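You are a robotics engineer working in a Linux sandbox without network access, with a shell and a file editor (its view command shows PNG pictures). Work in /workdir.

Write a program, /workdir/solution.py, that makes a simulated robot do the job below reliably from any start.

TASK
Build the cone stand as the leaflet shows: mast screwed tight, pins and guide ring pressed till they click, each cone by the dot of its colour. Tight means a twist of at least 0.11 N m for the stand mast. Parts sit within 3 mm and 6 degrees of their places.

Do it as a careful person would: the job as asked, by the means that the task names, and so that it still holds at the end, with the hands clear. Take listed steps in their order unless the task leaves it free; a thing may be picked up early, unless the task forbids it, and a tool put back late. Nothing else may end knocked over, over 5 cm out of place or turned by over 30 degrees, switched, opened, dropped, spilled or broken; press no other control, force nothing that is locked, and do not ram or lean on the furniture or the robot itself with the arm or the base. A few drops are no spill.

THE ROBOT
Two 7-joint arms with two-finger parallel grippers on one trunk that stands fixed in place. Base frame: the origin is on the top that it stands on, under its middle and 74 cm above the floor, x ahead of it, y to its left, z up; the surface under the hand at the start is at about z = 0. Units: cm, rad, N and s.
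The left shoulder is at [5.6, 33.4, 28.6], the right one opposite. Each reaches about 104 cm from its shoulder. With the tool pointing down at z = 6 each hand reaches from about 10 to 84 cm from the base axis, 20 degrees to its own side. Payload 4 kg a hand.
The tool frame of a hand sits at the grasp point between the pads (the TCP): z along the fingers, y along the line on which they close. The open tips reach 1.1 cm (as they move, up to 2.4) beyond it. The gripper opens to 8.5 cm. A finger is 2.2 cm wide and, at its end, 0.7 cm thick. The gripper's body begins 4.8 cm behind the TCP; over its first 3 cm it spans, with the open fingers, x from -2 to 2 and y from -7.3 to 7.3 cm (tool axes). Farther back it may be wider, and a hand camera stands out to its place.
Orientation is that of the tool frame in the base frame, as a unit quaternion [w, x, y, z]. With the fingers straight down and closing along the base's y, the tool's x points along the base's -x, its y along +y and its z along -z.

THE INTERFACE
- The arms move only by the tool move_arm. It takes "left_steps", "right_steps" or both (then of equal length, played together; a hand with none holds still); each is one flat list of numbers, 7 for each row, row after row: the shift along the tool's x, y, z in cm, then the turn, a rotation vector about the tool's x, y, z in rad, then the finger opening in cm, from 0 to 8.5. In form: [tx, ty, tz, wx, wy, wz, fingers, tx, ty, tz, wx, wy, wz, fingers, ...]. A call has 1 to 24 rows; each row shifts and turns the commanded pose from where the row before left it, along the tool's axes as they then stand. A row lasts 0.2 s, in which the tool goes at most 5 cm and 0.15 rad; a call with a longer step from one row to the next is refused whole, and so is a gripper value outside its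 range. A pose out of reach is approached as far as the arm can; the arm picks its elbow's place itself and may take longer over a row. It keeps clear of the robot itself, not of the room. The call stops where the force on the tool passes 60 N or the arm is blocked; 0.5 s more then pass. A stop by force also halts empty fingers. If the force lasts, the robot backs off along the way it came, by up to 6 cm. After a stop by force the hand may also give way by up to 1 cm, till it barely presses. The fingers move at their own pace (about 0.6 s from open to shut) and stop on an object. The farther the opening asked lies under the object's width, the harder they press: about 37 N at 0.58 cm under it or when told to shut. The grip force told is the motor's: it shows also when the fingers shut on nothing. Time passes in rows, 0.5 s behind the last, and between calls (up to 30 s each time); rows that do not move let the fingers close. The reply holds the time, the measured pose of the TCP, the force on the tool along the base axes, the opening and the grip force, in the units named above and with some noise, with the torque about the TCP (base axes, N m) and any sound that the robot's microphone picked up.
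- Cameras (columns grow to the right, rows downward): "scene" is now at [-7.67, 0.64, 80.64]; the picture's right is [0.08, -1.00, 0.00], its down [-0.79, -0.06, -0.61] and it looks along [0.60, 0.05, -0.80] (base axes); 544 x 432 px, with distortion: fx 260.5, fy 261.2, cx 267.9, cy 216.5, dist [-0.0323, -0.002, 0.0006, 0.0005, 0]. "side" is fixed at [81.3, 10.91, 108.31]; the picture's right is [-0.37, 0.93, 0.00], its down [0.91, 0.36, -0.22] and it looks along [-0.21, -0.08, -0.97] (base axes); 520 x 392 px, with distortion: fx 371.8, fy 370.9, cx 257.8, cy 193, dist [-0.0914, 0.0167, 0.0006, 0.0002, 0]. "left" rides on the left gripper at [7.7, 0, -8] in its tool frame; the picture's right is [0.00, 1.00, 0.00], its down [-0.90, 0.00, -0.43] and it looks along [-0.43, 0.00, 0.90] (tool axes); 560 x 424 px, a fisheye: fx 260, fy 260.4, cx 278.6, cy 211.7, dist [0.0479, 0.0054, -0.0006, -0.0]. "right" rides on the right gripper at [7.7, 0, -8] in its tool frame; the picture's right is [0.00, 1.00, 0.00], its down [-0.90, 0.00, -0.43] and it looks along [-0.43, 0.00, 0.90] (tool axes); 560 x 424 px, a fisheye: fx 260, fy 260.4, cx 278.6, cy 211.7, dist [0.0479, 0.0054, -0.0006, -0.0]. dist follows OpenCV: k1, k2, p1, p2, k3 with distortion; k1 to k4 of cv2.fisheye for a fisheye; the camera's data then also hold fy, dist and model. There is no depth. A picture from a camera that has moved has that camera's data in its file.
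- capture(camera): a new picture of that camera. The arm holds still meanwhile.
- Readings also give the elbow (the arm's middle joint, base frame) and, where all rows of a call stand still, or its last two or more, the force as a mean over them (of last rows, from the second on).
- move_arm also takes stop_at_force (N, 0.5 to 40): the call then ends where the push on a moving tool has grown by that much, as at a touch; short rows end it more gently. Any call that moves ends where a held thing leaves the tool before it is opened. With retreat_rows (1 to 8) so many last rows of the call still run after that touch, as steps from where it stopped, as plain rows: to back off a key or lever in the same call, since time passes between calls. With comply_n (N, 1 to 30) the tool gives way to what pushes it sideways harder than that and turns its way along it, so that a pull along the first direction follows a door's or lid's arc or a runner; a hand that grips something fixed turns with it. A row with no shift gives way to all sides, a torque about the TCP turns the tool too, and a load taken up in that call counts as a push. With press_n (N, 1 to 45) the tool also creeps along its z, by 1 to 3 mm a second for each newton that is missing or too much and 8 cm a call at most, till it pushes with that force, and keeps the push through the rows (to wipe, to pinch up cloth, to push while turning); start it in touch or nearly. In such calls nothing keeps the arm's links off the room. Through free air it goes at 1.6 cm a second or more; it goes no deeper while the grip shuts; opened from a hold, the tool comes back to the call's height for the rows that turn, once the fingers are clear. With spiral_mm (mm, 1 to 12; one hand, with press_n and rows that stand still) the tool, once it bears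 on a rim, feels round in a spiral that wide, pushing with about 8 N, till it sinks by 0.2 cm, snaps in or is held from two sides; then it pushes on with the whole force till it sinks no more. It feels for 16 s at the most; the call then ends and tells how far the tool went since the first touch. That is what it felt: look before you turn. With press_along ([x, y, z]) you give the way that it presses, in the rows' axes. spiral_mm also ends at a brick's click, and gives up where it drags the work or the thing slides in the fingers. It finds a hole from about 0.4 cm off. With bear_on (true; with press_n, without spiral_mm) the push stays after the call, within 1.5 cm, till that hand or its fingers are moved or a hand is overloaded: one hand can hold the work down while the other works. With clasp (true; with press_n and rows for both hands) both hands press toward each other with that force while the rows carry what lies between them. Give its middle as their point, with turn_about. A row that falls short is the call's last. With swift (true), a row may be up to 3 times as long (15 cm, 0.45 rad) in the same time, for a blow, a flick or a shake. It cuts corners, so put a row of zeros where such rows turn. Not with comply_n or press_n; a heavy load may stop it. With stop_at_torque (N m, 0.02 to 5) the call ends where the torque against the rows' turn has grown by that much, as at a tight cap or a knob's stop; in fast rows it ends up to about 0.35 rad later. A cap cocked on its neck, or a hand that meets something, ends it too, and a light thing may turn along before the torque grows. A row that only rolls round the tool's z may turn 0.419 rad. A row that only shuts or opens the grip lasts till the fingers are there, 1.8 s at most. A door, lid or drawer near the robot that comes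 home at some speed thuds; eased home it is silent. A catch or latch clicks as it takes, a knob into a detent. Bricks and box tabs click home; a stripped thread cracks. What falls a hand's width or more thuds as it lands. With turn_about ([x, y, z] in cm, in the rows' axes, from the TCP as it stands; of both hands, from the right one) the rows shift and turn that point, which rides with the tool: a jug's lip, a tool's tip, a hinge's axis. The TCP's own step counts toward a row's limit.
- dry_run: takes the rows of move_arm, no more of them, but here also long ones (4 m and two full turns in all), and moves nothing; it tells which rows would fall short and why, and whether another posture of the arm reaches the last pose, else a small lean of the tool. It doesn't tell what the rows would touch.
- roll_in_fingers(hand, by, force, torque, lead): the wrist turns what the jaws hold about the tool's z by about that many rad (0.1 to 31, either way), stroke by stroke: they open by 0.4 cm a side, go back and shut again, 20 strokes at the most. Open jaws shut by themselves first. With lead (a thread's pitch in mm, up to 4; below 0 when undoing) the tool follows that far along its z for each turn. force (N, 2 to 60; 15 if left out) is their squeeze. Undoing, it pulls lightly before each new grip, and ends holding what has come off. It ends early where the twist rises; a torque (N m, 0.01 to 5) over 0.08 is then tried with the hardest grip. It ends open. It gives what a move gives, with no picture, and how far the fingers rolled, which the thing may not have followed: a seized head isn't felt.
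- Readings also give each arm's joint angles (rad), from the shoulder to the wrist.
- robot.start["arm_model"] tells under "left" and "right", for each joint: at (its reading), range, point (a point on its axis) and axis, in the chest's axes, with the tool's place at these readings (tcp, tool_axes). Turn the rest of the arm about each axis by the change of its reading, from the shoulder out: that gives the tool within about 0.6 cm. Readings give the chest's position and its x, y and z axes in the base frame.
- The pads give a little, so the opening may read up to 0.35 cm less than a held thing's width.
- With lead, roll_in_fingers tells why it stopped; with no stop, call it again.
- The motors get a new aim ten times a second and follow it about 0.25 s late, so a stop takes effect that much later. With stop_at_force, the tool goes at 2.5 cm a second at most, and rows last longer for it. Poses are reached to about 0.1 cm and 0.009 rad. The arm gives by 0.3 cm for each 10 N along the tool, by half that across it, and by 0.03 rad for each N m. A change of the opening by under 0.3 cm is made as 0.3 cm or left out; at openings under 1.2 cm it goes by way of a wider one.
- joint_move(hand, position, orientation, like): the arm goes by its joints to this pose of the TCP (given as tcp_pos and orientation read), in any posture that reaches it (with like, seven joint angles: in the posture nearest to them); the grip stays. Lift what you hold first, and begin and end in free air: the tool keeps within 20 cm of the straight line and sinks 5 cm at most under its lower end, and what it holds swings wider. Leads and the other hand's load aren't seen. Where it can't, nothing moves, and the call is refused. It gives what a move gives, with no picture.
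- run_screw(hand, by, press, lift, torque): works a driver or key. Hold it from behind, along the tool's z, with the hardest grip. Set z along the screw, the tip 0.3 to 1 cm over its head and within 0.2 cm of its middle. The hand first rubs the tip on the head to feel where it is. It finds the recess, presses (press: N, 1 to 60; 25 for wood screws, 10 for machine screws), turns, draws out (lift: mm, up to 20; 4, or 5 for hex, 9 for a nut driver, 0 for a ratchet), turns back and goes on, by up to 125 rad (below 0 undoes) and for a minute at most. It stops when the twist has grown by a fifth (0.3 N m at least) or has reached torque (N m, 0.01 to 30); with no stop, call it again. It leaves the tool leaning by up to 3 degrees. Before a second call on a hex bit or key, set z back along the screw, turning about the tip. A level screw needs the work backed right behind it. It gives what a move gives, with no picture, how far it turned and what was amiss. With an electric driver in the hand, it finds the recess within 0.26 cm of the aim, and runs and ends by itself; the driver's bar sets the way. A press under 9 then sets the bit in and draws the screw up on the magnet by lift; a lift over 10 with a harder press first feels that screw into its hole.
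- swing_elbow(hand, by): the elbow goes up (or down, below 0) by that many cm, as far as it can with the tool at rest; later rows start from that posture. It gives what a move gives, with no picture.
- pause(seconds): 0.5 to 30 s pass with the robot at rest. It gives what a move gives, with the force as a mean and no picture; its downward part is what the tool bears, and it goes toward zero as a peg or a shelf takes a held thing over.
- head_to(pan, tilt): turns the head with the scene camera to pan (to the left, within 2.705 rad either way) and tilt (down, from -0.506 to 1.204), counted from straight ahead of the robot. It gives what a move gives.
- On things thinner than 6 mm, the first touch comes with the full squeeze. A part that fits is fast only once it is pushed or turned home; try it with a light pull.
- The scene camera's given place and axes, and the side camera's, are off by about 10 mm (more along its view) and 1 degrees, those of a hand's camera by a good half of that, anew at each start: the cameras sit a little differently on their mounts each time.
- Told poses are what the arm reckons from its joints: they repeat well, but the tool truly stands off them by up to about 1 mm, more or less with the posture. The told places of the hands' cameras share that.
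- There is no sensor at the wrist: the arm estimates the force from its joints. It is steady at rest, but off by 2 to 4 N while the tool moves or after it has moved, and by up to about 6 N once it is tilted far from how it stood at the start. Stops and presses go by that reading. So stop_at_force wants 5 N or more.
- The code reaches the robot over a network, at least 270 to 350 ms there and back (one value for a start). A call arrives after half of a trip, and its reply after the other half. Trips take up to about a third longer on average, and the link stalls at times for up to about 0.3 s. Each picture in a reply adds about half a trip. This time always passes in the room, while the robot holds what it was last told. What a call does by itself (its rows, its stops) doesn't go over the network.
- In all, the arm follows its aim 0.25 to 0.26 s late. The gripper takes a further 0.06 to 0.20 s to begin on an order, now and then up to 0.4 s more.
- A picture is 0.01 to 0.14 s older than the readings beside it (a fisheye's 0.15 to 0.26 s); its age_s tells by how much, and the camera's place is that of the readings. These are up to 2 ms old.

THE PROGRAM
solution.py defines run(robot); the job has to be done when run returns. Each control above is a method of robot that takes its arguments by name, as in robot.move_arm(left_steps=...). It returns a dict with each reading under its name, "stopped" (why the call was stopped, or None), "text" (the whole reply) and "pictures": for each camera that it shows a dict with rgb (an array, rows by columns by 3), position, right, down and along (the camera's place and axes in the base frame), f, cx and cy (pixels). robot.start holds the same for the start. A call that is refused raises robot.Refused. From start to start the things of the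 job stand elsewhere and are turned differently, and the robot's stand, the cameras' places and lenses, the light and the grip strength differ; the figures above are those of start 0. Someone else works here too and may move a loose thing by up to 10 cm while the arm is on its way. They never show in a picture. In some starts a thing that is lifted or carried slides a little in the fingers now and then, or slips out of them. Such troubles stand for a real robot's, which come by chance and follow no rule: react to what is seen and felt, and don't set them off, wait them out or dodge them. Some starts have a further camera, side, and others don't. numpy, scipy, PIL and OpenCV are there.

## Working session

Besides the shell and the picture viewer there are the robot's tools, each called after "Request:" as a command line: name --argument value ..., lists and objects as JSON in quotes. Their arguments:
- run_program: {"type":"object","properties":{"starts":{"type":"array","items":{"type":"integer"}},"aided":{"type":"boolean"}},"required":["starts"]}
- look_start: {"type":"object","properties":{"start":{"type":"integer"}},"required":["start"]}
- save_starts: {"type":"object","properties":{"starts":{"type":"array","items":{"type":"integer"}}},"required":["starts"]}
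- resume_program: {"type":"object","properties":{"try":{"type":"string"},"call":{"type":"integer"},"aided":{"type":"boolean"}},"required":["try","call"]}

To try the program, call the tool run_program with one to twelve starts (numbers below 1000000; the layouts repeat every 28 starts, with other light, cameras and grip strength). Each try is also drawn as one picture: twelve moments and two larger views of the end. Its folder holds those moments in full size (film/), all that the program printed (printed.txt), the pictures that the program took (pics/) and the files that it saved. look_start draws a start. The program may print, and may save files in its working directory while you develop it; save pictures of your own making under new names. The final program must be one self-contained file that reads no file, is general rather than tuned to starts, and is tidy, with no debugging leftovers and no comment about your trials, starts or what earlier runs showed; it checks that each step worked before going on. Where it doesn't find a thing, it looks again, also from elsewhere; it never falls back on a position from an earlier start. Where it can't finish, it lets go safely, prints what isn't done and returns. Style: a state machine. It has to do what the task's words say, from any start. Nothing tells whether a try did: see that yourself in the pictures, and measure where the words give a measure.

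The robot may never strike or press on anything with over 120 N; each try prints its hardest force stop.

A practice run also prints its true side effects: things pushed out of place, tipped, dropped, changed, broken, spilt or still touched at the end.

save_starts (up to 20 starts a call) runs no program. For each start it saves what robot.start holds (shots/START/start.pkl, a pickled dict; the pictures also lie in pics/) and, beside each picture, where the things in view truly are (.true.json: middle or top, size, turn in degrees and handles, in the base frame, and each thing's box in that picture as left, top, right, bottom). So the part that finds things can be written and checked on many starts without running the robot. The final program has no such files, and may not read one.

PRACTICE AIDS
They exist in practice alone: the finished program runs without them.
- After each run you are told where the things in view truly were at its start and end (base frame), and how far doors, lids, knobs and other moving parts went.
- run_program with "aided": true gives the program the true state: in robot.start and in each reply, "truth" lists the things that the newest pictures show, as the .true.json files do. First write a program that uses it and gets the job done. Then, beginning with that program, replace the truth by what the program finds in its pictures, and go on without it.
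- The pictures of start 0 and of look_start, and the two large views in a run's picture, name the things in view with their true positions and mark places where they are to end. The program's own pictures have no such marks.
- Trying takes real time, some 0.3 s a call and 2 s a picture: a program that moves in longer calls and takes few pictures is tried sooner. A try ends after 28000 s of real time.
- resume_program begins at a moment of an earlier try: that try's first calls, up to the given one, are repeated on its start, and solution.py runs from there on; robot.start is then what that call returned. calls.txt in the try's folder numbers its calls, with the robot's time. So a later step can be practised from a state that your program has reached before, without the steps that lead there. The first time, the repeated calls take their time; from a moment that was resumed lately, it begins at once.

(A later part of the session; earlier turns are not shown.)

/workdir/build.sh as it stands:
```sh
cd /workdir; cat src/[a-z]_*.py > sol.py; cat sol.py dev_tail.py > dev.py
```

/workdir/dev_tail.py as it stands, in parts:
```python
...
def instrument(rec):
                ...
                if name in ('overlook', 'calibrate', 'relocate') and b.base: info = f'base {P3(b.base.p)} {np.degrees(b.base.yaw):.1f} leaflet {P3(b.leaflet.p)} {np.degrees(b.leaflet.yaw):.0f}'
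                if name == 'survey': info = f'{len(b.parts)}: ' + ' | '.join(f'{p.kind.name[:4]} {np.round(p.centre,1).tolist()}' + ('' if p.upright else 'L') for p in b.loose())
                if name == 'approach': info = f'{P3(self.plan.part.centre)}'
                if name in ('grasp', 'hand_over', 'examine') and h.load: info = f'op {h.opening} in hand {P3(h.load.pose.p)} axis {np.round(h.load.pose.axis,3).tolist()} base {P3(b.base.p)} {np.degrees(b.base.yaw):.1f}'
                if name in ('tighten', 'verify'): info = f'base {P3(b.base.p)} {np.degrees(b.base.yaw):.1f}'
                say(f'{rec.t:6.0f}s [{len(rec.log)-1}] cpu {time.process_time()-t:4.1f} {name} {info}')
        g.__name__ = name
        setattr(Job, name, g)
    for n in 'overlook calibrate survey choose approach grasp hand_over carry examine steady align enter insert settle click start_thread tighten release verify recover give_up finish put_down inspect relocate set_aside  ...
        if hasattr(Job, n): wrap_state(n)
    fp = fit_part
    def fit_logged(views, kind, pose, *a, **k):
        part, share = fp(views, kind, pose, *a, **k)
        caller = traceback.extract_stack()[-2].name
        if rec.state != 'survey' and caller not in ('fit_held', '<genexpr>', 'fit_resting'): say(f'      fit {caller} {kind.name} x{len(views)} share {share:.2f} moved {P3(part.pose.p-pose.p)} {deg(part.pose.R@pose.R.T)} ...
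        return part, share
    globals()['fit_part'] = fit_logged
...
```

```bash
cd /workdir && cat src/c_search.py src/d_planning.py
```

```text
# ---------------------------------------------------------------------------- searching

def evidence(views, look, points):
    """How well each set of points (last but one axis) fits the material, over views with their masks."""
    total, count = 0.0, 0.3 * points.shape[-2]
    for view, mask in views:
        image = np.dstack([view.look(look) * mask, 255 * mask])
        weight = np.minimum(0.16 / view.pixel_size(points), 1) ** 2 / 255
        sums = (view.read(image, view.project(points)) * weight[..., None]).sum(-2)
        total, count = total + sums[..., 0], count + sums[..., 1]
    return total / count


def attitudes(kind, astray):
    """The ways a part may rest, as groups of poses over the origin that share their height."""
    if kind is MAST:
        standing, lying = ([TRAY_FLOOR, 2.6], [kind.lying]) if astray else ([], [(CRADLE_AXIS, 0.0)])
    elif not astray:
        standing, lying = [PIN_IN_RACK if kind is PIN else TRAY_FLOOR], []
    elif kind is RING:
        standing, lying = [BASE_TOP], []
    else:
        rises = [kind.lying[1], 0.25] if kind is HOLDER else [kind.lying[1]]
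        standing, lying = [BASE_TOP], [(kind.lying[0] + level, rise) for level in (0.2, BASE_TOP) for rise in rises]
    spins = angles(72)[:18] if kind is RING else [0.0]
    return ([[Pose(height * Z, turn(spin * Z)) for spin in spins] for height in standing]
            + [[slanting(height * Z, yaw, np.pi / 2 - rise) for yaw in angles(int(7 * kind.length))]
               for height, rise in lying])


def seeds(views, look, height, limit):
    """Places at this height that have the material's colour in most views, the clearest first."""
    points = [np.zeros((0, 3))]
    for view, mask in views:
        rows, columns = np.nonzero((view.look(look) * mask)[::2, ::2] > 127)
        rays = view.rays(2.0 * np.c_[columns, rows])
        rays = rays[rays[:, 2] < -0.3]
        points.append(view.camera.p + rays * (height - view.camera.p[2]) / rays[:, 2:])
    points = np.unique(np.round(np.vstack(points) / 0.35), axis=0) * [0.35, 0.35, 0] + height * Z
    points = points[(points[:, 0] > 0) & (norm(points) < 100)]
    scores = evidence(views, look, points[:, None])
    order = np.argsort(-scores)[:limit]
    return points[order[scores[order] > 0.3]]


def guesses(views, kind, astray, known):
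    """Rough poses of parts of this kind other than the known ones, the likeliest first."""
    solid, found = kind.solids[0], []
    bodies = [part.pose.apply(piece.skin) for part in known for piece in part.kind.solids]
    views = [(view, view.without(bodies)) for view in views]
    for group in attitudes(kind, astray):
        centres = seeds(views, solid.look, group[0].at(solid.middle)[2], 6000)
        for part in known:
            centres = centres[(cdist(centres, part.balls[:, :3]) - part.balls[:, 3]).min(1) > 0.3]
        if len(group) > 1:
            centres = centres[::1 + len(centres) * len(group) // 12000]
        turns = np.array([pose.R for pose in group])

        def probe(look, points):
            offsets = (points - solid.middle * Z) @ turns.transpose(0, 2, 1)
            batches = np.array_split(centres, 1 + len(centres) * offsets.size // 300000)
            return np.vstack([evidence(views, look, batch[:, None, None] + offsets) for batch in batches])

        scores = probe(solid.look, solid.inside) - 0.6 * probe(solid.look, solid.around)
        if len(group) > 1:
            scores = scores * (0.3 + 2 * probe("edge", kind.rims))
        for i in np.flatnonzero(scores.max(1, initial=0) > (0.16 if len(group) > 1 else 0.08)):
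            R = turns[scores[i].argmax()]
            found.append((scores[i].max(), centres[i], Pose(centres[i] - solid.middle * R[:, 2], R)))
    kept = []
    for _, centre, pose in sorted(found, key=lambda entry: -entry[0]):
        if all(norm(centre - other) > solid.r.max() + 0.8 or abs(tilt - pose.tilt) > 0.4 for other, tilt in kept):
            kept.append((centre, pose.tilt))
            yield pose


def fit_resting(views, part, others, slack):
    """Refits a loose part that may be off by about slack; also gives the share of matching outline."""
    kind, pose = part.kind, part.pose
    height = slack / 2 if len(views) > 1 else 0.03
    yaw = 0.1 if kind is RING else 1e-3 if part.upright else slack / kind.length
    veers = [0] if part.upright else vec(0, -1, 1, -2, 2) * yaw
    if not part.upright and len(views) > 1 and kind is not MAST:
        veers = np.r_[veers, veers[:3] + np.pi]
    pivot = pose.at(kind.solids[0].middle)
    spread = vec(slack, slack, height, 1e-3, 1e-3, yaw)
    plumb = pose.turned(swing(pose.axis, Z), pivot) if part.upright else pose
    part, share = max((fit_part(views, kind, plumb.turned(veer * Z, pivot), others, spread) for veer in veers),
                      key=lambda fit: fit[1])
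    rivals = [fit_part(views, kind, pose, others, spread)] if norm(pose.axis - plumb.axis) > 0.01 else []
    if len(views) > 1 and 0.25 < share < 0.7:
        rivals.append(fit_part(views, kind, part.pose, others, spread + [0, 0, 0, 0.08, 0.08, 0]))
    best = max([(part, share), *(fit for fit in rivals if fit[1] > share + 0.12)], key=lambda fit: fit[1])
    if kind is PIN and len(views) > 1 and not part.upright:
        reverse = best[0].pose.turned(np.pi * unit(np.cross(Z, best[0].pose.axis)), best[0].centre)
        best = max(best, fit_part(views, kind, reverse, others, spread), key=lambda fit: fit[1])
    return best


def fit_held(views, part, tool, others):
    """Refits a part in the fingers. Gives the part, the matching share, and whether it has slid."""
    kind, pivot = part.kind, tool.at(0.5)
    spread = vec(0.15, 0.015, 0.2, 0.004, 0.02, 0.03 if kind is RING else 1e-3)
    swivels = vec(-2, -1, 0, 1, 2) * (0.02 if kind is PIN else 0.4 / norm(part.pose.p - pivot))
    firm = spread * (1 if len(views) > 1 else vec(0.1, 0.5, 0.3, 0.3, 0.1, 1))
    best = first = fit_part(views, kind, part.pose, others, firm, tool.R)
    slides = [(along * part.pose.axis, 0 * Z) for along in (-1.2, -0.8, -0.4, 0.4)]
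    slides += [(across * tool.R[:, 0], 0 * Z) for across in (-0.35, 0.35)]
    slides += [(0 * Z, angle * tool.R[:, 1]) for angle in swivels]
    if kind in TAPERED and len(views) > 1:
        slides += [(0 * Z, angle * tool.R[:, 0]) for angle in (-0.1, 0.1)]
        spread[[1, 3]] = 0.05, 0.03
    for gain in (0.1, 0.03, 0.03):
        starts = [best[0].pose.turned(rotvec, pivot).shifted(shift) for shift, rotvec in slides]
        rival = max((fit_part(views, kind, start, others, spread, tool.R) for start in starts),
                    key=lambda fit: fit[1])
        if rival[1] < best[1] + gain:
            break
        best = rival
    return *best, best is not first


def presence(views, part, others):
    """In how many views a part's place can be seen, and how well its colour fills that place."""
    seen, fill = np.array([filling(view, part, others) for view in views]).T
    seen = ramp(seen, 0.2, 0.8) * [view.pixel_size(part.centre) < 0.24 for view in views]
    return seen.sum(), fill @ seen / max(seen.sum(), 1e-9)


def facing_views(views, part, others, count=5):
    """The views that show a part best."""
    worth = [filling(view, part, others)[0] / view.pixel_size(part.centre) for view in views]
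    return [views[i] for i in np.argsort(worth)[::-1][:count] if worth[i] > 0.3 * max(worth)]


def confirmed(views, part, others):
    """How well the views bear a part out (zero if they don't), and the part at its refitted pose."""
    views = facing_views(views, part, others)
    if len(views) < 2 or presence(views, part, others)[1] < 0.2:
        return 0.0, part
    for _ in range(4):
        before = part.centre
        part, share = fit_resting(views, part, others, 0.5)
        if share < 0.4 or norm(part.centre - before) < 0.15:
            break
    seen, fill = presence(views, part, others)
    plausible = seen > 1.3 and fill > 0.45 and share > 0.55 and part.bottom > -0.7
    return plausible * share * np.sqrt(fill), part


def missing(kind, parts):
    return KIT[kind] - sum(part.kind is kind for part in parts)


def find_parts(views, known, allowed):
    """Adds the parts of the kit that are missing from known, as far as the views show them."""
    parts = list(known)
    for astray, kind in itertools.product((False, True), (*CONES.values(), RING, MAST, PIN, HOLDER)):
        wanted, trials = missing(kind, parts), []
        poses = (pose for pose in guesses(views, kind, astray, parts) if allowed(pose.p))
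        for pose in itertools.islice(poses, wanted and wanted + 8):
            quality, part = confirmed(views, Part(kind, pose), parts)
            trials = distinct(trials + [(quality, part)], parts)[:wanted]
            if len(trials) == wanted and trials[-1][0] > 0.68:
                break
        parts += [part for _, part in trials]
    return parts


def distinct(trials, known):
    """The confirmed trials that get in the way of no known part and of no better trial, the best first."""
    kept = []
    for quality, part in sorted(trials, key=lambda trial: -trial[0]):
        if quality and not any(overlap(part, other) for other in known + [trial[1] for trial in kept]):
            kept.append((quality, part))
    return kept


def overlap(part, other):
    return (cdist(part.balls[:, :3], other.balls[:, :3])
            < 0.6 * (part.balls[:, 3:] + other.balls[:, 3]) - 0.2).any()


def best_place(score, xs, ys, yaws):
    """The best level pose on a grid, refined, and its score. score rates many places at one turn."""
    def ranked(xs, ys, yaws):
        places = np.stack(np.meshgrid(xs, ys, 0), -1).reshape(-1, 1, 3)
        scores = np.array([score(places, turn(yaw * Z)) for yaw in yaws])
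        return sorted(zip(scores.max(1), *places[scores.argmax(1), 0, :2].T, yaws), reverse=True)

    steps = np.outer([1.33 * (xs[1] - xs[0]), 1.33 * (ys[1] - ys[0]), 0.67 * (yaws[1] - yaws[0])],
                     np.linspace(-1, 1, 11))
    best, *place = max(ranked(*(vec(*rough[1:])[:, None] + steps))[0] for rough in ranked(xs, ys, yaws)[:10])
    return level_pose(place), best


def find_leaflet(view, base):
    """The pose of the leaflet's stand, from its outline against the bare table, and its score."""
    sheet = vec(*[(x, -9.65 + 14.85 * t, 26.5 * t) for x in (-19.5, -10, 0, 10, 19.5) for t in (0.04, 0.5, 0.96)],
                *[(x, y, 0) for x in (-19.5, 0, 19.5) for y in (0, 8.2)])
    beside = vec(*[(x, -9.65 + 14.85 * t, 26.5 * t) for x in (-23, 23) for t in (0, 0.5, 1)],
                 *[(x, y, 0) for x in (-23, 23) for y in (0, 9)],
                 *[(x, y, 0) for x in (-20, -10, 0, 10, 20) for y in (-11.5, 11.5)])

    def score(places, R):
        inner, outer = view.project(places + sheet @ R.T), view.project(places + beside @ R.T)
        return ((view.shows(inner) - view.like("table", inner)).mean(1) ** 3
                * view.like("table", outer).mean(1) * (norm(places[:, 0] - base.p) > 20))

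    return best_place(score, np.arange(4, 70, 1.5), np.arange(-55, 55, 1.5), angles(60))


def find_stand(views, base, colours, built):
    """The base's pose near its last one, from the colours of its dots and of the parts that it carries."""
    marks = [(colour, dot + 0.45 * CORNERS) for colour, dot in zip(colours, DOTS)]
    marks += [(solid.look, base.local(part.pose.apply(solid.inside[::9])))
              for part in built if part.kind not in (PIN, HOLDER) for solid in part.kind.solids[:1]]
    masked = [(view, view.usable) for view in views]

    def score(places, R):
        return sum(evidence(masked, look, places + points @ R.T) for look, points in marks)

    steps = np.arange(-12, 12.1, 0.8)
    return best_place(score, base.p[0] + steps, base.p[1] + steps, base.yaw + np.arange(-0.8, 0.81, 0.08))[0]


# ---------------------------------------------------------------------------- room to move

UPPER_ARM, FOREARM, WRIST = 42.1, 31.4, 30.95
SHOULDERS = {"left": vec(5.6, 33.4, 28.6), "right": vec(5.6, -33.4, 28.6)}
ROBOT_BALLS = vec(*[(5.6, side * 33.2, z, 6.5) for side in (-1, 1) for z in range(2, 30, 4)],
                  *[(0, 0, z, 5.0) for z in range(2, 60, 4)])
TRAVEL_GAP = 2.4


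class Obstacles:
    """Groups of balls (x, y, z, radius) and convex blocks (their planes) to keep clear of."""

    def __init__(self, groups, blocks):
        self.groups, self.blocks = list(filter(len, groups)), blocks

    def gaps(self, balls):
        """For each set of balls, the narrowest gap between it and any obstacle, up to 5."""
        centres, radii = balls.reshape(-1, 4)[:, :3], balls[..., 3].ravel()
        nearest = radii + 5
        middles = np.array([group[:, :3].mean(0) for group in self.groups])
        for group, middle, away in zip(self.groups, middles, cdist(middles, centres)):
            near = away - (norm(group[:, :3] - middle) + group[:, 3]).max() < nearest
            distances = (cdist(group[:, :3], centres[near]) - group[:, 3:]).min(0)
            nearest[near] = np.minimum(nearest[near], distances)
        for planes in self.blocks:
            nearest = np.minimum(nearest, (planes[:, :3] @ centres.T + planes[:, 3:]).max(0))
        return (nearest - radii).reshape(balls.shape[:-1]).min(-1)


def block(corners, padding=0.0):
    """Planes along the faces of a convex body, and more of them that round off its edges."""
    faces = np.unique(ConvexHull(corners).equations[:, :3].round(4), axis=0)
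    normals = np.vstack([faces, Z])
    sums = np.array([a + b + c for a, b, c in itertools.combinations_with_replacement(normals, 3)])
    normals = unit(sums[norm(sums) > 0.3])
    return np.c_[normals, -(corners @ normals.T).max(0) - padding]


def below(height):
    return vec((0, 0, 1, -height))


def rotations(q):
    """Tool rotations of coordinates (x, y, z, lean about x, lean about y, yaw)."""
    return turn(q[:, 3:] * [1, 1, 0]) @ turn(q[:, 5:] * Z) @ DOWN


def poses_of(q):
    return [Pose(p, R) for p, R in zip(q[:, :3], rotations(q))]


def between(start, end, step, turn_step):
    """Evenly spaced coordinates after start, up to end."""
    change = end - start
    count = int(max(norm(change[:3]) / step, (norm(change[3:5]) + abs(change[5])) / turn_step)) + 1
    return start + np.linspace(0, 1, count + 1)[1:, None] * change


class Arm:
    """Where an arm can go. Yaw is unwrapped so that the wrist never passes its stop."""

    def __init__(self, name):
        self.shoulder = SHOULDERS[name]
        self.side = np.sign(self.shoulder[1])

    def facing(self, p, axis):
        """The yaw at which the wrist is untwisted, with the camera away from the shoulder."""
        return bearing(p - WRIST * axis - self.shoulder) + np.pi

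    def coordinates(self, poses, twist=0.0):
        p, R = np.array([pose.p for pose in poses]), np.array([pose.R for pose in poses])
        lean = swing(-Z, R[:, :, 2])
        yaw = bearing((turn(-lean) @ R @ DOWN)[:, :, 0])
        near = self.facing(p, R[:, :, 2]) + twist
        return np.c_[p, lean[:, :2], near + wrap(yaw - near)]

    def twist(self, q):
        return q[:, 5] - self.facing(q[:, :3], rotations(q)[:, :, 2])

    def elbow(self, wrist, swivel):
        span = np.clip(norm(wrist - self.shoulder), 15, UPPER_ARM + FOREARM - 0.5)[:, None]
        along = unit(wrist - self.shoulder)
        out = self.side * unit(np.cross(Z, along))
        up = self.side * np.cross(along, out)
        foot = (span ** 2 + UPPER_ARM ** 2 - FOREARM ** 2) / (2 * span)
        return (self.shoulder + foot * along
                + np.sqrt(UPPER_ARM ** 2 - foot ** 2) * (np.cos(swivel) * up + np.sin(swivel) * out))

    def strain(self, q):
        """0 in a comfortable posture, 1 at the limit of reach or of a joint, or with the upper arm plumb."""
        axis = rotations(q)[:, :, 2]
        wrist = q[:, :3] - WRIST * axis
        span = norm(wrist - self.shoulder)
        bend = np.arccos(np.sum(unit(wrist - self.elbow(wrist, 0.4)) * axis, -1).clip(-1, 1))
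        twist = abs(q[:, 5] - self.facing(q[:, :3], axis))
        azimuth = bearing(wrist - self.shoulder)
        forward = np.sum((self.elbow(wrist, 0.0) - self.shoulder) * heading(azimuth), -1) / UPPER_ARM
        return np.max([(span - 65) / 7.0, (36 - span) / 9, (bend - 1.7) / 0.3, (twist - 1.8) / 0.8,
                       (abs(azimuth) - 1.5) / 0.7, (0.3 - forward) / 0.24, 0 * span], 0)

    def balls(self, q, tool_balls, elbow=None):
        """Balls that fill the hand and the arm's links in each of these postures."""
        R = rotations(q)
        wrist = q[:, :3] - WRIST * R[:, :, 2]
        centres, radii = [q[:, None, :3] + tool_balls[:, :3] @ R.transpose(0, 2, 1)], [tool_balls[:, 3]]
        share = np.linspace(0, 0.75, 4)[:, None]
        for joint in [self.elbow(wrist, s) for s in (0.0, 0.8)] if elbow is None else [elbow[None]]:
            for end in (wrist, self.shoulder):
                centres.append(joint[:, None] + 0.8 * share * (end - joint)[:, None])
                radii.append(np.full(4, 5.0))
        centres = np.concatenate(centres, 1)
        return np.concatenate([centres, np.concatenate(radii)[:, None] + 0 * centres[..., :1]], -1)

    def stance(self, poses, sweep, tool_balls, obstacles):
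        """Costs of working at each pose and along sweep from it; infinite where that can't be done."""
        q = self.coordinates(poses)
        shares = np.linspace(0, 1, int(norm(sweep) / 2.5) + 2)
        samples = q[:, None] + shares[:, None] * np.r_[sweep, 0, 0, 0]
        strain = self.strain(samples.reshape(-1, 6)).reshape(len(q), -1).max(1)
        costs = np.full(len(q), np.inf)
        headroom = np.where(tool_balls[:, 3] < 1, 0.0, np.clip(-0.3 * tool_balls[:, 2], 1.2, 7))
        for i in np.flatnonzero(strain < 1):
            balls = self.balls(samples[i], tool_balls)
            tool = balls[:, :len(tool_balls)]
            fingers = balls[0, :, 3] < 1
            gaps = vec(obstacles.gaps(balls[:, fingers]).min(), obstacles.gaps(balls[:, ~fingers]).min())
            if gaps.min() > 0.25 and np.all(tool[..., 2] - tool[..., 3] >= headroom):
                crowding = 6 * ramp(gaps, vec(1.2, 2.0), 0.25) ** 2 + ramp(gaps, 5, 2) / 3
                costs[i] = 3 * strain[i] ** 2 + crowding @ [0.6, 1]
        return costs


class Router:
    """Finds clear ways between two postures by growing a tree from each of them."""

    SCALE = vec(1, 1, 1, 16, 16, 6)

    def __init__(self, arm, start, goal, tool_balls, obstacles):
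        self.arm, self.tool_balls, self.obstacles = arm, tool_balls, obstacles
        self.ends = np.array([start, goal])
        gaps = obstacles.gaps(arm.balls(self.ends, tool_balls))
        self.end_gaps, self.end_strains = np.minimum(gaps, 0.7 * gaps) - 0.1, arm.strain(self.ends)
        self.random = np.random.default_rng(0)

    def clear(self, q):
        """Near an end, as little room will do as there is at that end."""
        level = self.SCALE * [1, 1, 0.1, 1, 1, 1]
        away = cdist(q * level, self.ends * level)
        free = self.arm.strain(q) <= np.maximum((self.end_strains + 0.15 - 0.004 * away).max(1), 1)
        need = np.minimum((self.end_gaps + 0.1 * away).min(1), TRAVEL_GAP)
        if free.any():
            free[free] = self.obstacles.gaps(self.arm.balls(q[free], self.tool_balls)) >= need[free]
        return free

    def joined(self, a, b):
        return self.clear(between(a, b, 1.2, 0.1)).all()

    def length(self, path):
        return norm(np.diff(path, axis=0) * self.SCALE).sum() + 3 * len(path)

    def grow(self, tree, target):
        """Extends the nearest branch toward the target; returns it and whether it got there."""
        branch = tree[norm((np.array([branch[-1] for branch in tree]) - target) * self.SCALE).argmin()]
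        q = between(branch[-1], target, 1.2, 0.1)
        count = np.r_[self.clear(q), False].argmin()
        if count == len(q) or count > 2:
            branch = branch + [q[-1] if count == len(q) else q[count - 2]]
            tree.append(branch)
        return branch, count == len(q)

    def connect(self):
        trees = [[[end]] for end in self.ends]
        for i in range(600):
            near, far = trees[i % 2], trees[1 - i % 2]
            origin = near[self.random.integers(len(near))][-1]
            turning = self.random.random() ** 2
            scatter = self.random.normal(size=6) * [12, 12, 6, 0.3 * turning, 0.3 * turning, 1.2 * turning]
            lift = vec(0, 0, self.random.uniform(0, 14), 0, 0, 0)
            branch, _ = self.grow(near, origin + lift + scatter * (i % 6 > 1))
            other, met = self.grow(far, branch[-1])
            if met:
                return (branch + other[-2::-1])[::1 - 2 * (i % 2)]
        return None

    def shortened(self, path):
        for _ in range(25 * (len(path) - 2)):
            i, j = np.sort(self.random.integers(len(path) - 1, size=2))
            s, t = np.clip(self.random.uniform([-0.6, 0], [1, 1.6]), 0, 1)
            a, b = path[i] + s * (path[i + 1] - path[i]), path[j] + t * (path[j + 1] - path[j])
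            trial = path[:i + 1] + [a] * bool(s > 0) + [b] * bool(t < 1) + path[j + 1:]
            if i < j and self.length(trial) < self.length(path) - 0.3 and self.joined(a, b):
                path = trial
        return path

    def routes(self):
        """Lists of postures from start to goal, short ones first."""
        if self.joined(*self.ends):
            yield list(self.ends)
        for _ in range(2):
            paths = itertools.takewhile(bool, (self.connect() for _ in range(3)))
            yield from sorted(map(self.shortened, paths), key=self.length)


# ---------------------------------------------------------------------------- grasps

def grasp_pose(kind, height, lean):
    """The tool in a part's frame, with the pads' middle at this height and leaning about their axis."""
    R = turn(lean * Y) @ DOWN
    return Pose(height * Z - (tip_reach(kind.grip_width) - PAD_LENGTH / 2) * R[:, 2], R)


def spun(pose, spins):
    return [pose @ Pose(R=turn(spin * Z)) for spin in spins]


def seat_spins(kind):
    """The turns about its axis that leave an upright part looking the same."""
    return angles(4 if kind is RING else 24)


def grasps(part, height, lean, floor, opening):
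    """Ways to take a part at this lean: the tool in the part's frame, the tool's poses for it, and a cost.

    Beside a lying part the fingertips stay above floor, and the less far they reach round it, the dearer.
    """
    kind = part.kind
    grasp = grasp_pose(kind, height, lean)
    if part.upright:
        yield grasp, [pose @ grasp for pose in spun(part.pose, seat_spins(kind))], 0.0
        return
    level = slanting(part.pose.p, bearing(part.pose.axis), part.pose.tilt)
    for frame in spun(level, [0, -0.25, 0.25, np.pi, np.pi - 0.25, np.pi + 0.25]):
        tool = frame @ grasp
        if tool.axis[2] > -0.45:
            continue
        corners = vec(*[(x, side * (width / 2 + 0.7), tip_reach(width)) for x in (-1.1, 1.1)
                        for side in (-1, 1) for width in (kind.grip_width, opening)])
        rise = max(floor - tool.apply(corners)[:, 2].min(), 0)
        upward = Z - tool.R[2, 1] * tool.R[:, 1]
        tool = tool.shifted(rise * upward / upward[2])
        pad = frame.local(tool.apply(vec(*[(x, 0, tip_reach(kind.grip_width)) for x in (-1.1, 1.1)])))
        depth = -(np.sign(lean) * pad[:, 0]).min()
        if depth > 0.15:
            yield frame.inverse() @ tool, [tool], 4 * ramp(depth, 0.7, 0.15)
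```

```bash
cd /workdir && sed -i 's/ set_aside shove/ set_aside/' dev_tail.py && sh build.sh && cp dev.py solution.py
```

```text
(no output)
```

Request:
run_program --starts '[140,141,142,143,144,145,146,147,148,149]' --aided false

```text
start 140: the program ran to its end; ended at 1293 s after 594 calls; force stops 0; side effects: none; picture: runs/029_start140/film.png
truly, at the start (base frame, cm): cone stand base middle [60.1, 3.2, 1.7], turned 160.0 degrees; cone holder middle [60.1, -38.5, 2.6], turned 1.0 degrees; red rayon cone middle [49.3, -23.4, 5.5], turned 1.0 degrees; cone holder middle [63.2, -32.6, 2.6], turned -176.0 degrees; yellow rayon cone middle [49.6, -39.0, 5.5], turned 1.0 degrees; cone holder middle [55.1, -30.0, 2.6], turned 36.0 degrees; green rayon cone middle [49.2, -15.6, 5.5], turned 1.0 degrees; cone holder middle [58.5, -16.9, 2.6], turned 168.0 degrees; blue rayon cone middle [44.8, -30.7, 5.5], turned -144.0 degrees; spool pin middle [56.5, 42.5, 5.2], turned 0.0 degrees; spool pin middle [52.3, 42.5, 5.2], turned 0.0 degrees; spool pin middle [48.1, 42.5, 5.2], turned 0.0 degrees; spool pin middle [43.9, 42.5, 5.2], turned 0.0 degrees; stand mast middle [62.6, 31.1, 2.1], turned -180.0 degrees; guide ring middle [50.0, 27.5, 1.8], turned 0.0 degrees; cone tray middle [53.9, -27.2, 0.5], turned 91.0 degrees
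truly, at the end (base frame, cm): cone stand base middle [59.7, 3.4, 1.7], turned 160.0 degrees; cone holder middle [62.7, -3.0, 4.2], turned -59.0 degrees; red rayon cone middle [66.2, 6.4, 7.4], turned -20.0 degrees; cone holder middle [56.8, 9.9, 4.2], turned 2.0 degrees; yellow rayon cone middle [56.8, 9.8, 7.4], turned 86.0 degrees; cone holder middle [53.4, 0.5, 4.2], turned -102.0 degrees; green rayon cone middle [53.4, 0.4, 7.4], turned 145.0 degrees; cone holder middle [66.2, 6.4, 4.2], turned 117.0 degrees; blue rayon cone middle [62.8, -3.0, 7.4], turned 16.0 degrees; spool pin middle [53.3, 0.5, 5.0], turned -20.0 degrees; spool pin middle [56.8, 9.8, 5.0], turned 70.0 degrees; spool pin middle [62.7, -3.0, 5.0], turned -130.0 degrees; spool pin middle [66.2, 6.4, 5.0], turned 69.0 degrees; stand mast middle [59.7, 3.4, 12.9], turned 3.0 degrees; guide ring middle [59.7, 3.4, 23.6], turned 70.0 degrees; pink daisy t-shirt middle [30.4, -51.3, 3.2], its own corners (two of the hem, then the upper outer ends) [[30.0, -43.4, 0.1], [30.8, -50.6, 0.1], [20.6, -56.2, 0.1], [38.1, -45.8, 0.1]], the middle of its top edge [28.2, -59.7, 0.5], 21% lying open
680s heard snap in insert
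1293s [594] The cone stand is built.

start 141: the program ran to its end; ended at 1206 s after 592 calls; force stops 0; side effects: none; picture: runs/029_start141/film.png
truly, at the start (base frame, cm): cone stand base middle [50.5, 2.4, 1.7], turned 84.0 degrees; cone holder middle [61.2, -38.6, 2.6], turned -79.0 degrees; red rayon cone middle [48.9, -21.8, 5.5], turned -1.0 degrees; cone holder middle [59.2, -29.7, 2.6], turned -1.0 degrees; yellow rayon cone middle [48.5, -37.4, 5.5], turned -1.0 degrees; cone holder middle [54.9, -20.7, 2.6], turned -2.0 degrees; green rayon cone middle [50.1, -12.6, 5.5], turned 59.0 degrees; cone holder middle [59.5, -14.5, 2.6], turned -1.0 degrees; blue rayon cone middle [48.7, -29.6, 5.5], turned -1.0 degrees; spool pin middle [56.0, 42.8, 5.2], turned 1.0 degrees; spool pin middle [51.8, 42.7, 5.2], turned 1.0 degrees; spool pin middle [47.6, 42.7, 5.2], turned 1.0 degrees; spool pin middle [43.4, 42.6, 5.2], turned 1.0 degrees; stand mast middle [62.2, 31.4, 2.1], turned -179.0 degrees; guide ring middle [48.8, 28.3, 1.8], turned 178.0 degrees; stand parts tray middle [53.2, 32.2, 1.0], turned 91.0 degrees
truly, at the end (base frame, cm): cone stand base middle [50.4, 2.6, 1.7], turned 83.0 degrees; cone holder middle [55.9, 7.0, 4.2], turned -31.0 degrees; red rayon cone middle [54.6, -3.0, 7.4], turned -8.0 degrees; cone holder middle [54.7, -3.0, 4.2], turned 24.0 degrees; yellow rayon cone middle [56.0, 7.0, 7.4], turned 82.0 degrees; cone holder middle [44.8, -1.8, 4.2], turned 155.0 degrees; green rayon cone middle [46.0, 8.3, 7.4], turned 127.0 degrees; cone holder middle [46.0, 8.2, 4.2], turned 66.0 degrees; blue rayon cone middle [44.9, -1.8, 7.4], turned 172.0 degrees; spool pin middle [44.8, -1.7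, 5.0], turned -5.0 degrees; spool pin middle [54.7, -2.9, 5.0], turned -96.0 degrees; spool pin middle [55.9, 7.0, 5.0], turned -6.0 degrees; stand mast middle [50.4, 2.6, 12.9], turned -1.0 degrees; guide ring middle [50.4, 2.6, 23.6], turned 173.0 degrees; pink daisy t-shirt middle [30.4, -51.3, 3.2], its own corners (two of the hem, then the upper outer ends) [[30.0, -43.4, 0.1], [30.8, -50.6, 0.1], [20.6, -56.2, 0.1], [38.1, -45.8, 0.1]], the middle of its top edge [28.2, -59.7, 0.5], 21% lying open
1205s [592] The cone stand is built.

start 142: the program ran to its end; ended at 1161 s after 575 calls; force stops 0; side effects: none; picture: runs/029_start142/film.png
truly, at the start (base frame, cm): cone stand base middle [51.1, -4.7, 1.7], turned 89.0 degrees; cone holder middle [60.8, -44.8, 2.6], turned -86.0 degrees; red rayon cone middle [45.7, -27.4, 5.5], turned -175.0 degrees; cone holder middle [59.6, -36.0, 2.6], turned 2.0 degrees; yellow rayon cone middle [48.7, -45.8, 5.5], turned -65.0 degrees; cone holder middle [62.1, -29.1, 2.6], turned -123.0 degrees; green rayon cone middle [48.6, -19.7, 5.5], turned -77.0 degrees; cone holder middle [57.0, -19.8, 2.6], turned 12.0 degrees; blue rayon cone middle [49.1, -36.5, 5.5], turned 2.0 degrees; spool pin middle [55.6, 36.4, 5.2], turned -8.0 degrees; spool pin middle [51.5, 37.0, 5.2], turned -8.0 degrees; spool pin middle [47.3, 37.6, 5.2], turned -8.0 degrees; spool pin middle [43.2, 38.2, 5.2], turned -8.0 degrees; stand mast middle [59.9, 24.2, 2.1], turned 172.0 degrees; guide ring middle [47.0, 22.5, 1.8], turned -8.0 degrees; cone tray middle [53.5, -32.4, 0.5], turned 92.0 degrees
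truly, at the end (base frame, cm): cone stand base middle [50.9, -4.5, 1.7], turned 89.0 degrees; cone holder middle [55.9, -9.6, 4.2], turned -41.0 degrees; red rayon cone middle [55.8, -9.6, 7.4], turned 109.0 degrees; cone holder middle [45.9, -9.5, 4.2], turned -59.0 degrees; yellow rayon cone middle [56.0, 0.5, 7.4], turned 129.0 degrees; cone holder middle [56.0, 0.5, 4.2], turned -114.0 degrees; green rayon cone middle [46.1, 0.6, 7.4], turned 87.0 degrees; cone holder middle [46.0, 0.5, 4.2], turned 66.0 degrees; blue rayon cone middle [45.9, -9.5, 7.4], turned 107.0 degrees; spool pin middle [46.0, 0.6, 5.0], turned 154.0 degrees; spool pin middle [45.9, -9.4, 5.0], turned -82.0 degrees; spool pin middle [55.9, -9.5, 5.0], turned 7.0 degrees; spool pin middle [56.0, 0.5, 5.0], turned 38.0 degrees; stand mast middle [50.9, -4.5, 12.9], turned -10.0 degrees; guide ring middle [50.9, -4.5, 23.6], turned 0.0 degrees; pink daisy t-shirt middle [30.4, -56.3, 3.2], its own corners (two of the hem, then the upper outer ends) [[30.0, -48.4, 0.1], [30.8, -55.6, 0.1], [20.6, -61.2, 0.1], [38.1, -50.8, 0.1]], the middle of its top edge [28.2, -64.7, 0.5], 21% lying open
1160s [575] The cone stand is built.

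start 143: the program ran to its end; ended at 1190 s after 583 calls; force stops 0; side effects: none; picture: runs/029_start143/film.png
truly, at the start (base frame, cm): cone stand base middle [59.5, -5.6, 1.7], turned -89.0 degrees; cone holder middle [55.1, -45.7, 2.6], turned -60.0 degrees; red rayon cone middle [52.9, -30.5, 5.5], turned 177.0 degrees; cone holder middle [58.5, -39.2, 2.6], turned -8.0 degrees; yellow rayon cone middle [47.0, -45.5, 5.5], turned -8.0 degrees; cone holder middle [59.5, -31.6, 2.6], turned -8.0 degrees; green rayon cone middle [50.2, -22.3, 5.5], turned -8.0 degrees; cone holder middle [58.7, -23.2, 2.6], turned 178.0 degrees; blue rayon cone middle [50.3, -37.4, 5.5], turned 88.0 degrees; spool pin middle [56.6, 33.3, 5.2], turned -3.0 degrees; spool pin middle [52.4, 33.5, 5.2], turned -3.0 degrees; spool pin middle [48.2, 33.7, 5.2], turned -3.0 degrees; spool pin middle [44.0, 33.9, 5.2], turned -3.0 degrees; stand mast middle [62.1, 21.6, 2.1], turned 177.0 degrees; guide ring middle [49.3, 18.6, 1.8], turned -3.0 degrees; cone stand leaflet middle [21.1, -3.7, 13.3], turned 106.0 degrees
truly, at the end (base frame, cm): cone stand base middle [59.2, -5.5, 1.7], turned -89.0 degrees; cone holder middle [54.2, -10.6, 4.2], turned -118.0 degrees; red rayon cone middle [54.2, -0.6, 7.4], turned -3.0 degrees; cone holder middle [64.2, -0.4, 4.2], turned -22.0 degrees; yellow rayon cone middle [54.3, -10.6, 7.4], turned 98.0 degrees; cone holder middle [54.1, -0.6, 4.2], turned 68.0 degrees; green rayon cone middle [64.3, -10.4, 7.4], turned -22.0 degrees; cone holder middle [64.3, -10.4, 4.2], turned 150.0 degrees; blue rayon cone middle [64.2, -0.5, 7.4], turned -166.0 degrees; spool pin middle [54.3, -10.5, 5.0], turned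 -123.0 degrees; spool pin middle [64.2, -0.4, 5.0], turned -3.0 degrees; spool pin middle [54.2, -0.5, 5.0], turned 177.0 degrees; spool pin middle [64.3, -10.4, 5.0], turned 29.0 degrees; stand mast middle [59.2, -5.5, 12.9], turned -9.0 degrees; guide ring middle [59.2, -5.5, 23.6], turned -89.0 degrees; pink daisy t-shirt middle [30.4, -61.3, 3.2], its own corners (two of the hem, then the upper outer ends) [[30.0, -53.4, 0.1], [30.8, -60.6, 0.1], [20.6, -66.2, 0.1], [38.1, -55.8, 0.1]], the middle of its top edge [28.2, -69.7, 0.5], 21% lying open
634s heard snap in insert
690s heard snap in insert
1190s [583] The cone stand is built.

start 144: the program ran to its end; ended at 1145 s after 581 calls; force stops 0; side effects: none; picture: runs/029_start144/film.png
truly, at the start (base frame, cm): cone stand base middle [47.6, 3.6, 1.7], turned 89.0 degrees; cone holder middle [61.7, -38.6, 2.6], turned 91.0 degrees; red rayon cone middle [49.8, -21.7, 5.5], turned -6.0 degrees; cone holder middle [55.8, -29.9, 2.6], turned 178.0 degrees; yellow rayon cone middle [44.1, -36.0, 5.5], turned 175.0 degrees; cone holder middle [60.3, -23.0, 2.6], turned -6.0 degrees; green rayon cone middle [50.7, -14.0, 5.5], turned -6.0 degrees; cone holder middle [57.1, -15.2, 2.6], turned 67.0 degrees; blue rayon cone middle [49.0, -29.5, 5.5], turned -6.0 degrees; spool pin middle [56.1, 43.1, 5.2], turned -6.0 degrees; spool pin middle [52.0, 43.5, 5.2], turned -6.0 degrees; spool pin middle [47.8, 44.0, 5.2], turned -6.0 degrees; spool pin middle [43.6, 44.4, 5.2], turned -6.0 degrees; stand mast middle [61.0, 31.1, 2.1], turned 174.0 degrees; guide ring middle [46.8, 30.6, 1.8], turned 142.0 degrees; stand parts tray middle [52.0, 33.0, 1.0], turned 84.0 degrees
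truly, at the end (base frame, cm): cone stand base middle [47.6, 3.6, 1.7], turned 88.0 degrees; cone holder middle [52.7, 8.4, 4.2], turned -166.0 degrees; red rayon cone middle [52.3, -1.7, 7.4], turned -98.0 degrees; cone holder middle [42.7, 8.8, 4.2], turned -64.0 degrees; yellow rayon cone middle [52.7, 8.4, 7.4], turned 128.0 degrees; cone holder middle [52.4, -1.6, 4.2], turned 52.0 degrees; green rayon cone middle [42.8, 8.8, 7.4], turned 157.0 degrees; cone holder middle [42.4, -1.2, 4.2], turned 5.0 degrees; blue rayon cone middle [42.4, -1.1, 7.4], turned 172.0 degrees; spool pin middle [42.4, -1.3, 5.0], turned -9.0 degrees; spool pin middle [42.7, 8.7, 5.0], turned 81.0 degrees; spool pin middle [52.7, 8.4, 5.0], turned -9.0 degrees; spool pin middle [52.4, -1.6, 5.0], turned -39.0 degrees; stand mast middle [47.6, 3.6, 12.9], turned 3.0 degrees; guide ring middle [47.6, 3.6, 23.6], turned 88.0 degrees; pink daisy t-shirt middle [30.4, -51.3, 3.2], its own corners (two of the hem, then the upper outer ends) [[30.0, -43.4, 0.1], [30.8, -50.6, 0.1], [20.6, -56.2, 0.1], [38.1, -45.8, 0.1]], the middle of its top edge [28.2, -59.7, 0.5], 21% lying open
670s heard snap in insert
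1145s [581] The cone stand is built.

start 145: the program ran to its end; ended at 1202 s after 600 calls; force stops 0; side effects: none; picture: runs/029_start145/film.png
truly, at the start (base frame, cm): cone stand base middle [49.9, -6.1, 1.7], turned 90.0 degrees; cone holder middle [59.3, -46.4, 2.6], turned -3.0 degrees; red rayon cone middle [45.1, -29.5, 5.5], turned 122.0 degrees; cone holder middle [62.5, -38.9, 2.6], turned 166.0 degrees; yellow rayon cone middle [52.4, -47.5, 5.5], turned 72.0 degrees; cone holder middle [60.1, -31.2, 2.6], turned -3.0 degrees; green rayon cone middle [50.1, -22.8, 5.5], turned -3.0 degrees; cone holder middle [58.2, -23.4, 2.6], turned -93.0 degrees; blue rayon cone middle [46.6, -38.5, 5.5], turned 154.0 degrees; spool pin middle [55.7, 32.3, 5.2], turned -10.0 degrees; spool pin middle [51.5, 33.0, 5.2], turned -10.0 degrees; spool pin middle [47.4, 33.7, 5.2], turned -10.0 degrees; spool pin middle [43.2, 34.5, 5.2], turned -10.0 degrees; stand mast middle [59.6, 20.0, 2.1], turned 170.0 degrees; guide ring middle [46.0, 20.3, 1.8], turned -3.0 degrees; stand parts tray middle [50.9, 22.5, 1.0], turned 80.0 degrees
truly, at the end (base frame, cm): cone stand base middle [48.2, -8.0, 1.7], turned 101.0 degrees; cone holder middle [42.3, -4.0, 4.2], turned 113.0 degrees; red rayon cone middle [54.1, -11.9, 7.4], turned 63.0 degrees; cone holder middle [52.1, -2.0, 4.2], turned -77.0 degrees; yellow rayon cone middle [52.0, -1.9, 7.4], turned -74.0 degrees; cone holder middle [54.1, -11.9, 4.2], turned 87.0 degrees; green rayon cone middle [42.3, -4.1, 7.4], turned -179.0 degrees; cone holder middle [44.3, -13.8, 4.2], turned -141.0 degrees; blue rayon cone middle [44.2, -13.7, 7.4], turned -89.0 degrees; spool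 pin middle [52.1, -2.1, 5.0], turned 47.0 degrees; spool pin middle [54.1, -11.9, 5.0], turned 17.0 degrees; spool pin middle [44.3, -13.9, 5.0], turned -73.0 degrees; spool pin middle [42.3, -4.0, 5.0], turned -178.0 degrees; stand mast middle [48.2, -8.0, 12.9], turned 2.0 degrees; guide ring middle [48.2, -8.0, 23.6], turned 101.0 degrees; pink daisy t-shirt middle [30.4, -61.3, 3.2], its own corners (two of the hem, then the upper outer ends) [[30.0, -53.4, 0.1], [30.8, -60.6, 0.1], [20.6, -66.2, 0.1], [38.1, -55.8, 0.1]], the middle of its top edge [28.2, -69.7, 0.5], 21% lying open
1091s [546] examine: the base is not where it was
1202s [600] The cone stand is built.

start 146: the program ran to its end; ended at 1173 s after 606 calls; force stops 0; side effects: none; picture: runs/029_start146/film.png
truly, at the start (base frame, cm): cone stand base middle [49.0, 7.9, 1.7], turned 96.0 degrees; cone holder middle [55.4, -32.4, 2.6], turned -171.0 degrees; red rayon cone middle [43.3, -16.9, 5.5], turned -113.0 degrees; cone holder middle [57.8, -24.2, 2.6], turned 4.0 degrees; yellow rayon cone middle [48.0, -32.9, 5.5], turned 4.0 degrees; cone holder middle [57.2, -16.6, 2.6], turned 4.0 degrees; green rayon cone middle [48.4, -8.6, 5.5], turned 59.0 degrees; cone holder middle [56.6, -9.0, 2.6], turned 4.0 degrees; blue rayon cone middle [49.9, -24.0, 5.5], turned -76.0 degrees; spool pin middle [54.9, 46.7, 5.2], turned -3.0 degrees; spool pin middle [50.7, 46.9, 5.2], turned -3.0 degrees; spool pin middle [46.5, 47.1, 5.2], turned -3.0 degrees; spool pin middle [42.3, 47.3, 5.2], turned -3.0 degrees; stand mast middle [60.3, 35.0, 2.1], turned 177.0 degrees; guide ring middle [46.7, 29.3, 1.8], turned 174.0 degrees; cone tray middle [51.5, -20.9,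 0.5], turned 94.0 degrees
truly, at the end (base frame, cm): cone stand base middle [48.5, 8.0, 1.7], turned 96.0 degrees; cone holder middle [44.0, 2.5, 4.2], turned 121.0 degrees; red rayon cone middle [53.9, 3.4, 7.4], turned -17.0 degrees; cone holder middle [43.0, 12.4, 4.2], turned 72.0 degrees; yellow rayon cone middle [52.9, 13.5, 7.4], turned -170.0 degrees; cone holder middle [54.0, 3.5, 4.2], turned -80.0 degrees; green rayon cone middle [43.0, 12.3, 7.4], turned -145.0 degrees; cone holder middle [52.9, 13.4, 4.2], turned 41.0 degrees; blue rayon cone middle [44.0, 2.5, 7.4], turned 109.0 degrees; spool pin middle [43.0, 12.4, 5.0], turned 62.0 degrees; spool pin middle [54.0, 3.5, 5.0], turned 3.0 degrees; spool pin middle [44.0, 2.5, 5.0], turned -11.0 degrees; spool pin middle [52.9, 13.5, 5.0], turned 1.0 degrees; stand mast middle [48.5, 8.0, 12.9], turned -3.0 degrees; guide ring middle [48.5, 8.0, 23.6], turned -174.0 degrees; pink daisy t-shirt middle [30.4, -46.3, 3.2], its own corners (two of the hem, then the upper outer ends) [[30.0, -38.4, 0.1], [30.8, -45.6, 0.1], [20.6, -51.2, 0.1], [38.1, -40.8, 0.1]], the middle of its top edge [28.2, -54.7, 0.5], 21% lying open
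468s [219] enter: the pin does not go in
494s heard snap in insert
548s heard snap in insert
599s heard snap in insert
1064s [541] approach: the guide ring is not where it was
1173s [606] The cone stand is built.

start 147: the program ran to its end; ended at 1272 s after 628 calls; force stops 0; side effects: none; picture: runs/029_start147/film.png
truly, at the start (base frame, cm): cone stand base middle [50.5, 3.2, 1.7], turned 93.0 degrees; cone holder middle [59.0, -38.5, 2.6], turned -135.0 degrees; red rayon cone middle [48.1, -24.4, 5.5], turned 168.0 degrees; cone holder middle [64.2, -28.3, 2.6], turned 164.0 degrees; yellow rayon cone middle [49.0, -38.8, 5.5], turned 128.0 degrees; cone holder middle [59.7, -21.6, 2.6], turned 8.0 degrees; green rayon cone middle [49.3, -14.0, 5.5], turned -159.0 degrees; cone holder middle [58.6, -14.1, 2.6], turned 8.0 degrees; blue rayon cone middle [50.4, -30.7, 5.5], turned 8.0 degrees; spool pin middle [55.9, 43.7, 5.2], turned -8.0 degrees; spool pin middle [51.8, 44.3, 5.2], turned -8.0 degrees; spool pin middle [47.6, 44.9, 5.2], turned -8.0 degrees; spool pin middle [43.4, 45.5, 5.2], turned -8.0 degrees; stand mast middle [60.3, 31.6, 2.1], turned 172.0 degrees; guide ring middle [47.3, 29.8, 1.8], turned -8.0 degrees; stand parts tray middle [51.5, 33.7, 1.0], turned 82.0 degrees
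truly, at the end (base frame, cm): cone stand base middle [50.4, 3.3, 1.7], turned 93.0 degrees; cone holder middle [55.6, -1.4, 4.2], turned -108.0 degrees; red rayon cone middle [55.6, -1.4, 7.4], turned -114.0 degrees; cone holder middle [55.1, 8.6, 4.2], turned -9.0 degrees; yellow rayon cone middle [55.2, 8.6, 7.4], turned -128.0 degrees; cone holder middle [45.2, 8.0, 4.2], turned 149.0 degrees; green rayon cone middle [45.2, 7.9, 7.4], turned 9.0 degrees; cone holder middle [45.7, -2.0, 4.2], turned -109.0 degrees; blue rayon cone middle [45.7, -1.9, 7.4], turned 102.0 degrees; spool pin middle [55.1, 8.6, 5.0], turned 31.0 degrees; spool pin middle [45.7, -1.9, 5.0], turned -10.0 degrees; spool pin middle [55.7, -1.4, 5.0], turned 19.0 degrees; spool pin middle [45.2, 8.1, 5.0], turned 131.0 degrees; stand mast middle [50.4, 3.3, 12.9], turned -6.0 degrees; guide ring middle [50.4, 3.3, 23.6], turned 3.0 degrees; pink daisy t-shirt middle [30.4, -51.3, 3.2], its own corners (two of the hem, then the upper outer ends) [[30.0, -43.4, 0.1], [30.8, -50.6, 0.1], [20.6, -56.2, 0.1], [38.1, -45.8, 0.1]], the middle of its top edge [28.2, -59.7, 0.5], 21% lying open
829s [387] grasp: the holder has left the fingers
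1160s [565] approach: the guide ring is not where it was
1272s [628] The cone stand is built.

start 148: the program ran to its end; ended at 1302 s after 622 calls; force stops 0; side effects: none; picture: runs/029_start148/film.png
truly, at the start (base frame, cm): cone stand base middle [49.1, -2.2, 1.7], turned 33.0 degrees; cone holder middle [22.9, -37.4, 2.6], turned -16.0 degrees; red rayon cone middle [25.5, -16.0, 5.5], turned -45.0 degrees; cone holder middle [27.4, -28.9, 2.6], turned -45.0 degrees; yellow rayon cone middle [16.2, -30.5, 5.5], turned 67.0 degrees; cone holder middle [30.9, -22.7, 2.6], turned 8.0 degrees; green rayon cone middle [31.0, -10.5, 5.5], turned -45.0 degrees; cone holder middle [37.4, -16.3, 2.6], turned -18.0 degrees; blue rayon cone middle [18.9, -18.6, 5.5], turned -128.0 degrees; spool pin middle [78.9, 24.4, 5.2], turned -50.0 degrees; spool pin middle [76.2, 27.7, 5.2], turned -50.0 degrees; spool pin middle [73.5, 30.9, 5.2], turned -50.0 degrees; spool pin middle [70.8, 34.1, 5.2], turned -50.0 degrees; stand mast middle [74.1, 12.5, 2.1], turned 130.0 degrees; guide ring middle [64.7, 21.5, 1.8], turned -121.0 degrees; cone stand leaflet middle [32.3, 30.7, 13.3], turned 36.0 degrees
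truly, at the end (base frame, cm): cone stand base middle [48.9, -2.1, 1.7], turned 33.0 degrees; cone holder middle [42.0, -0.7, 4.2], turned 92.0 degrees; red rayon cone middle [47.4, -8.9, 7.4], turned 63.0 degrees; cone holder middle [47.4, -9.0, 4.2], turned -89.0 degrees; yellow rayon cone middle [55.7, -3.6, 7.4], turned 85.0 degrees; cone holder middle [50.3, 4.8, 4.2], turned 132.0 degrees; green rayon cone middle [50.3, 4.7, 7.4], turned 123.0 degrees; cone holder middle [55.8, -3.5, 4.2], turned 1.0 degrees; blue rayon cone middle [42.0, -0.7, 7.4], turned -110.0 degrees; spool pin middle [42.0, -0.6, 5.0], turned 17.0 degrees; spool pin middle [47.5, -9.0, 5.0], turned 44.0 degrees; spool pin middle [50.3, 4.9, 5.0], turned -135.0 degrees; spool pin middle [55.8, -3.5, 5.0], turned -63.0 degrees; stand mast middle [48.9, -2.1, 12.9], turned 8.0 degrees; guide ring middle [48.9, -2.1, 23.6], turned -147.0 degrees; cone stand leaflet middle [32.3, 30.7, 13.3], turned 36.0 degrees
704s heard snap in insert
827s [382] approach: the holder is not where it was
1302s [622] The cone stand is built.

start 149: the program ran to its end; ended at 1124 s after 568 calls; force stops 0; side effects: none; picture: runs/029_start149/film.png
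truly, at the start (base frame, cm): cone stand base middle [49.6, 4.4, 1.7], turned 94.0 degrees; cone holder middle [55.3, -35.9, 2.6], turned -14.0 degrees; red rayon cone middle [47.3, -20.4, 5.5], turned 1.0 degrees; cone holder middle [59.9, -28.5, 2.6], turned 98.0 degrees; yellow rayon cone middle [44.4, -34.9, 5.5], turned 89.0 degrees; cone holder middle [57.8, -20.3, 2.6], turned 1.0 degrees; green rayon cone middle [50.6, -11.2, 5.5], turned -179.0 degrees; cone holder middle [57.7, -12.7, 2.6], turned 1.0 degrees; blue rayon cone middle [47.5, -28.2, 5.5], turned 1.0 degrees; spool pin middle [56.2, 43.3, 5.2], turned -5.0 degrees; spool pin middle [52.0, 43.7, 5.2], turned -5.0 degrees; spool pin middle [47.9, 44.0, 5.2], turned -5.0 degrees; spool pin middle [43.7, 44.4, 5.2], turned -5.0 degrees; stand mast middle [61.4, 31.5, 2.1], turned 175.0 degrees; guide ring middle [47.6, 28.4, 1.8], turned 130.0 degrees; cone stand leaflet middle [22.0, -2.8, 13.3], turned 89.0 degrees
truly, at the end (base frame, cm): cone stand base middle [49.3, 4.6, 1.7], turned 93.0 degrees; cone holder middle [54.6, -0.1, 4.2], turned 26.0 degrees; red rayon cone middle [54.5, -0.1, 7.4], turned -86.0 degrees; cone holder middle [54.0, 9.9, 4.2], turned 41.0 degrees; yellow rayon cone middle [54.0, 9.8, 7.4], turned 122.0 degrees; cone holder middle [44.1, 9.3, 4.2], turned 139.0 degrees; green rayon cone middle [44.1, 9.2, 7.4], turned -11.0 degrees; cone holder middle [44.6, -0.7, 4.2], turned -50.0 degrees; blue rayon cone middle [44.6, -0.6, 7.4], turned 94.0 degrees; spool pin middle [44.0, 9.4, 5.0], turned 73.0 degrees; spool pin middle [44.6, -0.6, 5.0], turned -15.0 degrees; spool pin middle [54.5, -0.1, 5.0], turned -2.0 degrees; spool pin middle [54.0, 9.9, 5.0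], turned -23.0 degrees; stand mast middle [49.3, 4.6, 12.9], turned -7.0 degrees; guide ring middle [49.3, 4.6, 23.6], turned 93.0 degrees; pink daisy t-shirt middle [30.4, -51.3, 3.2], its own corners (two of the hem, then the upper outer ends) [[30.0, -43.4, 0.1], [30.8, -50.6, 0.1], [20.6, -56.2, 0.1], [38.1, -45.8, 0.1]], the middle of its top edge [28.2, -59.7, 0.5], 21% lying open
485s heard snap in insert
663s heard snap in insert
1124s [568] The cone stand is built.
```

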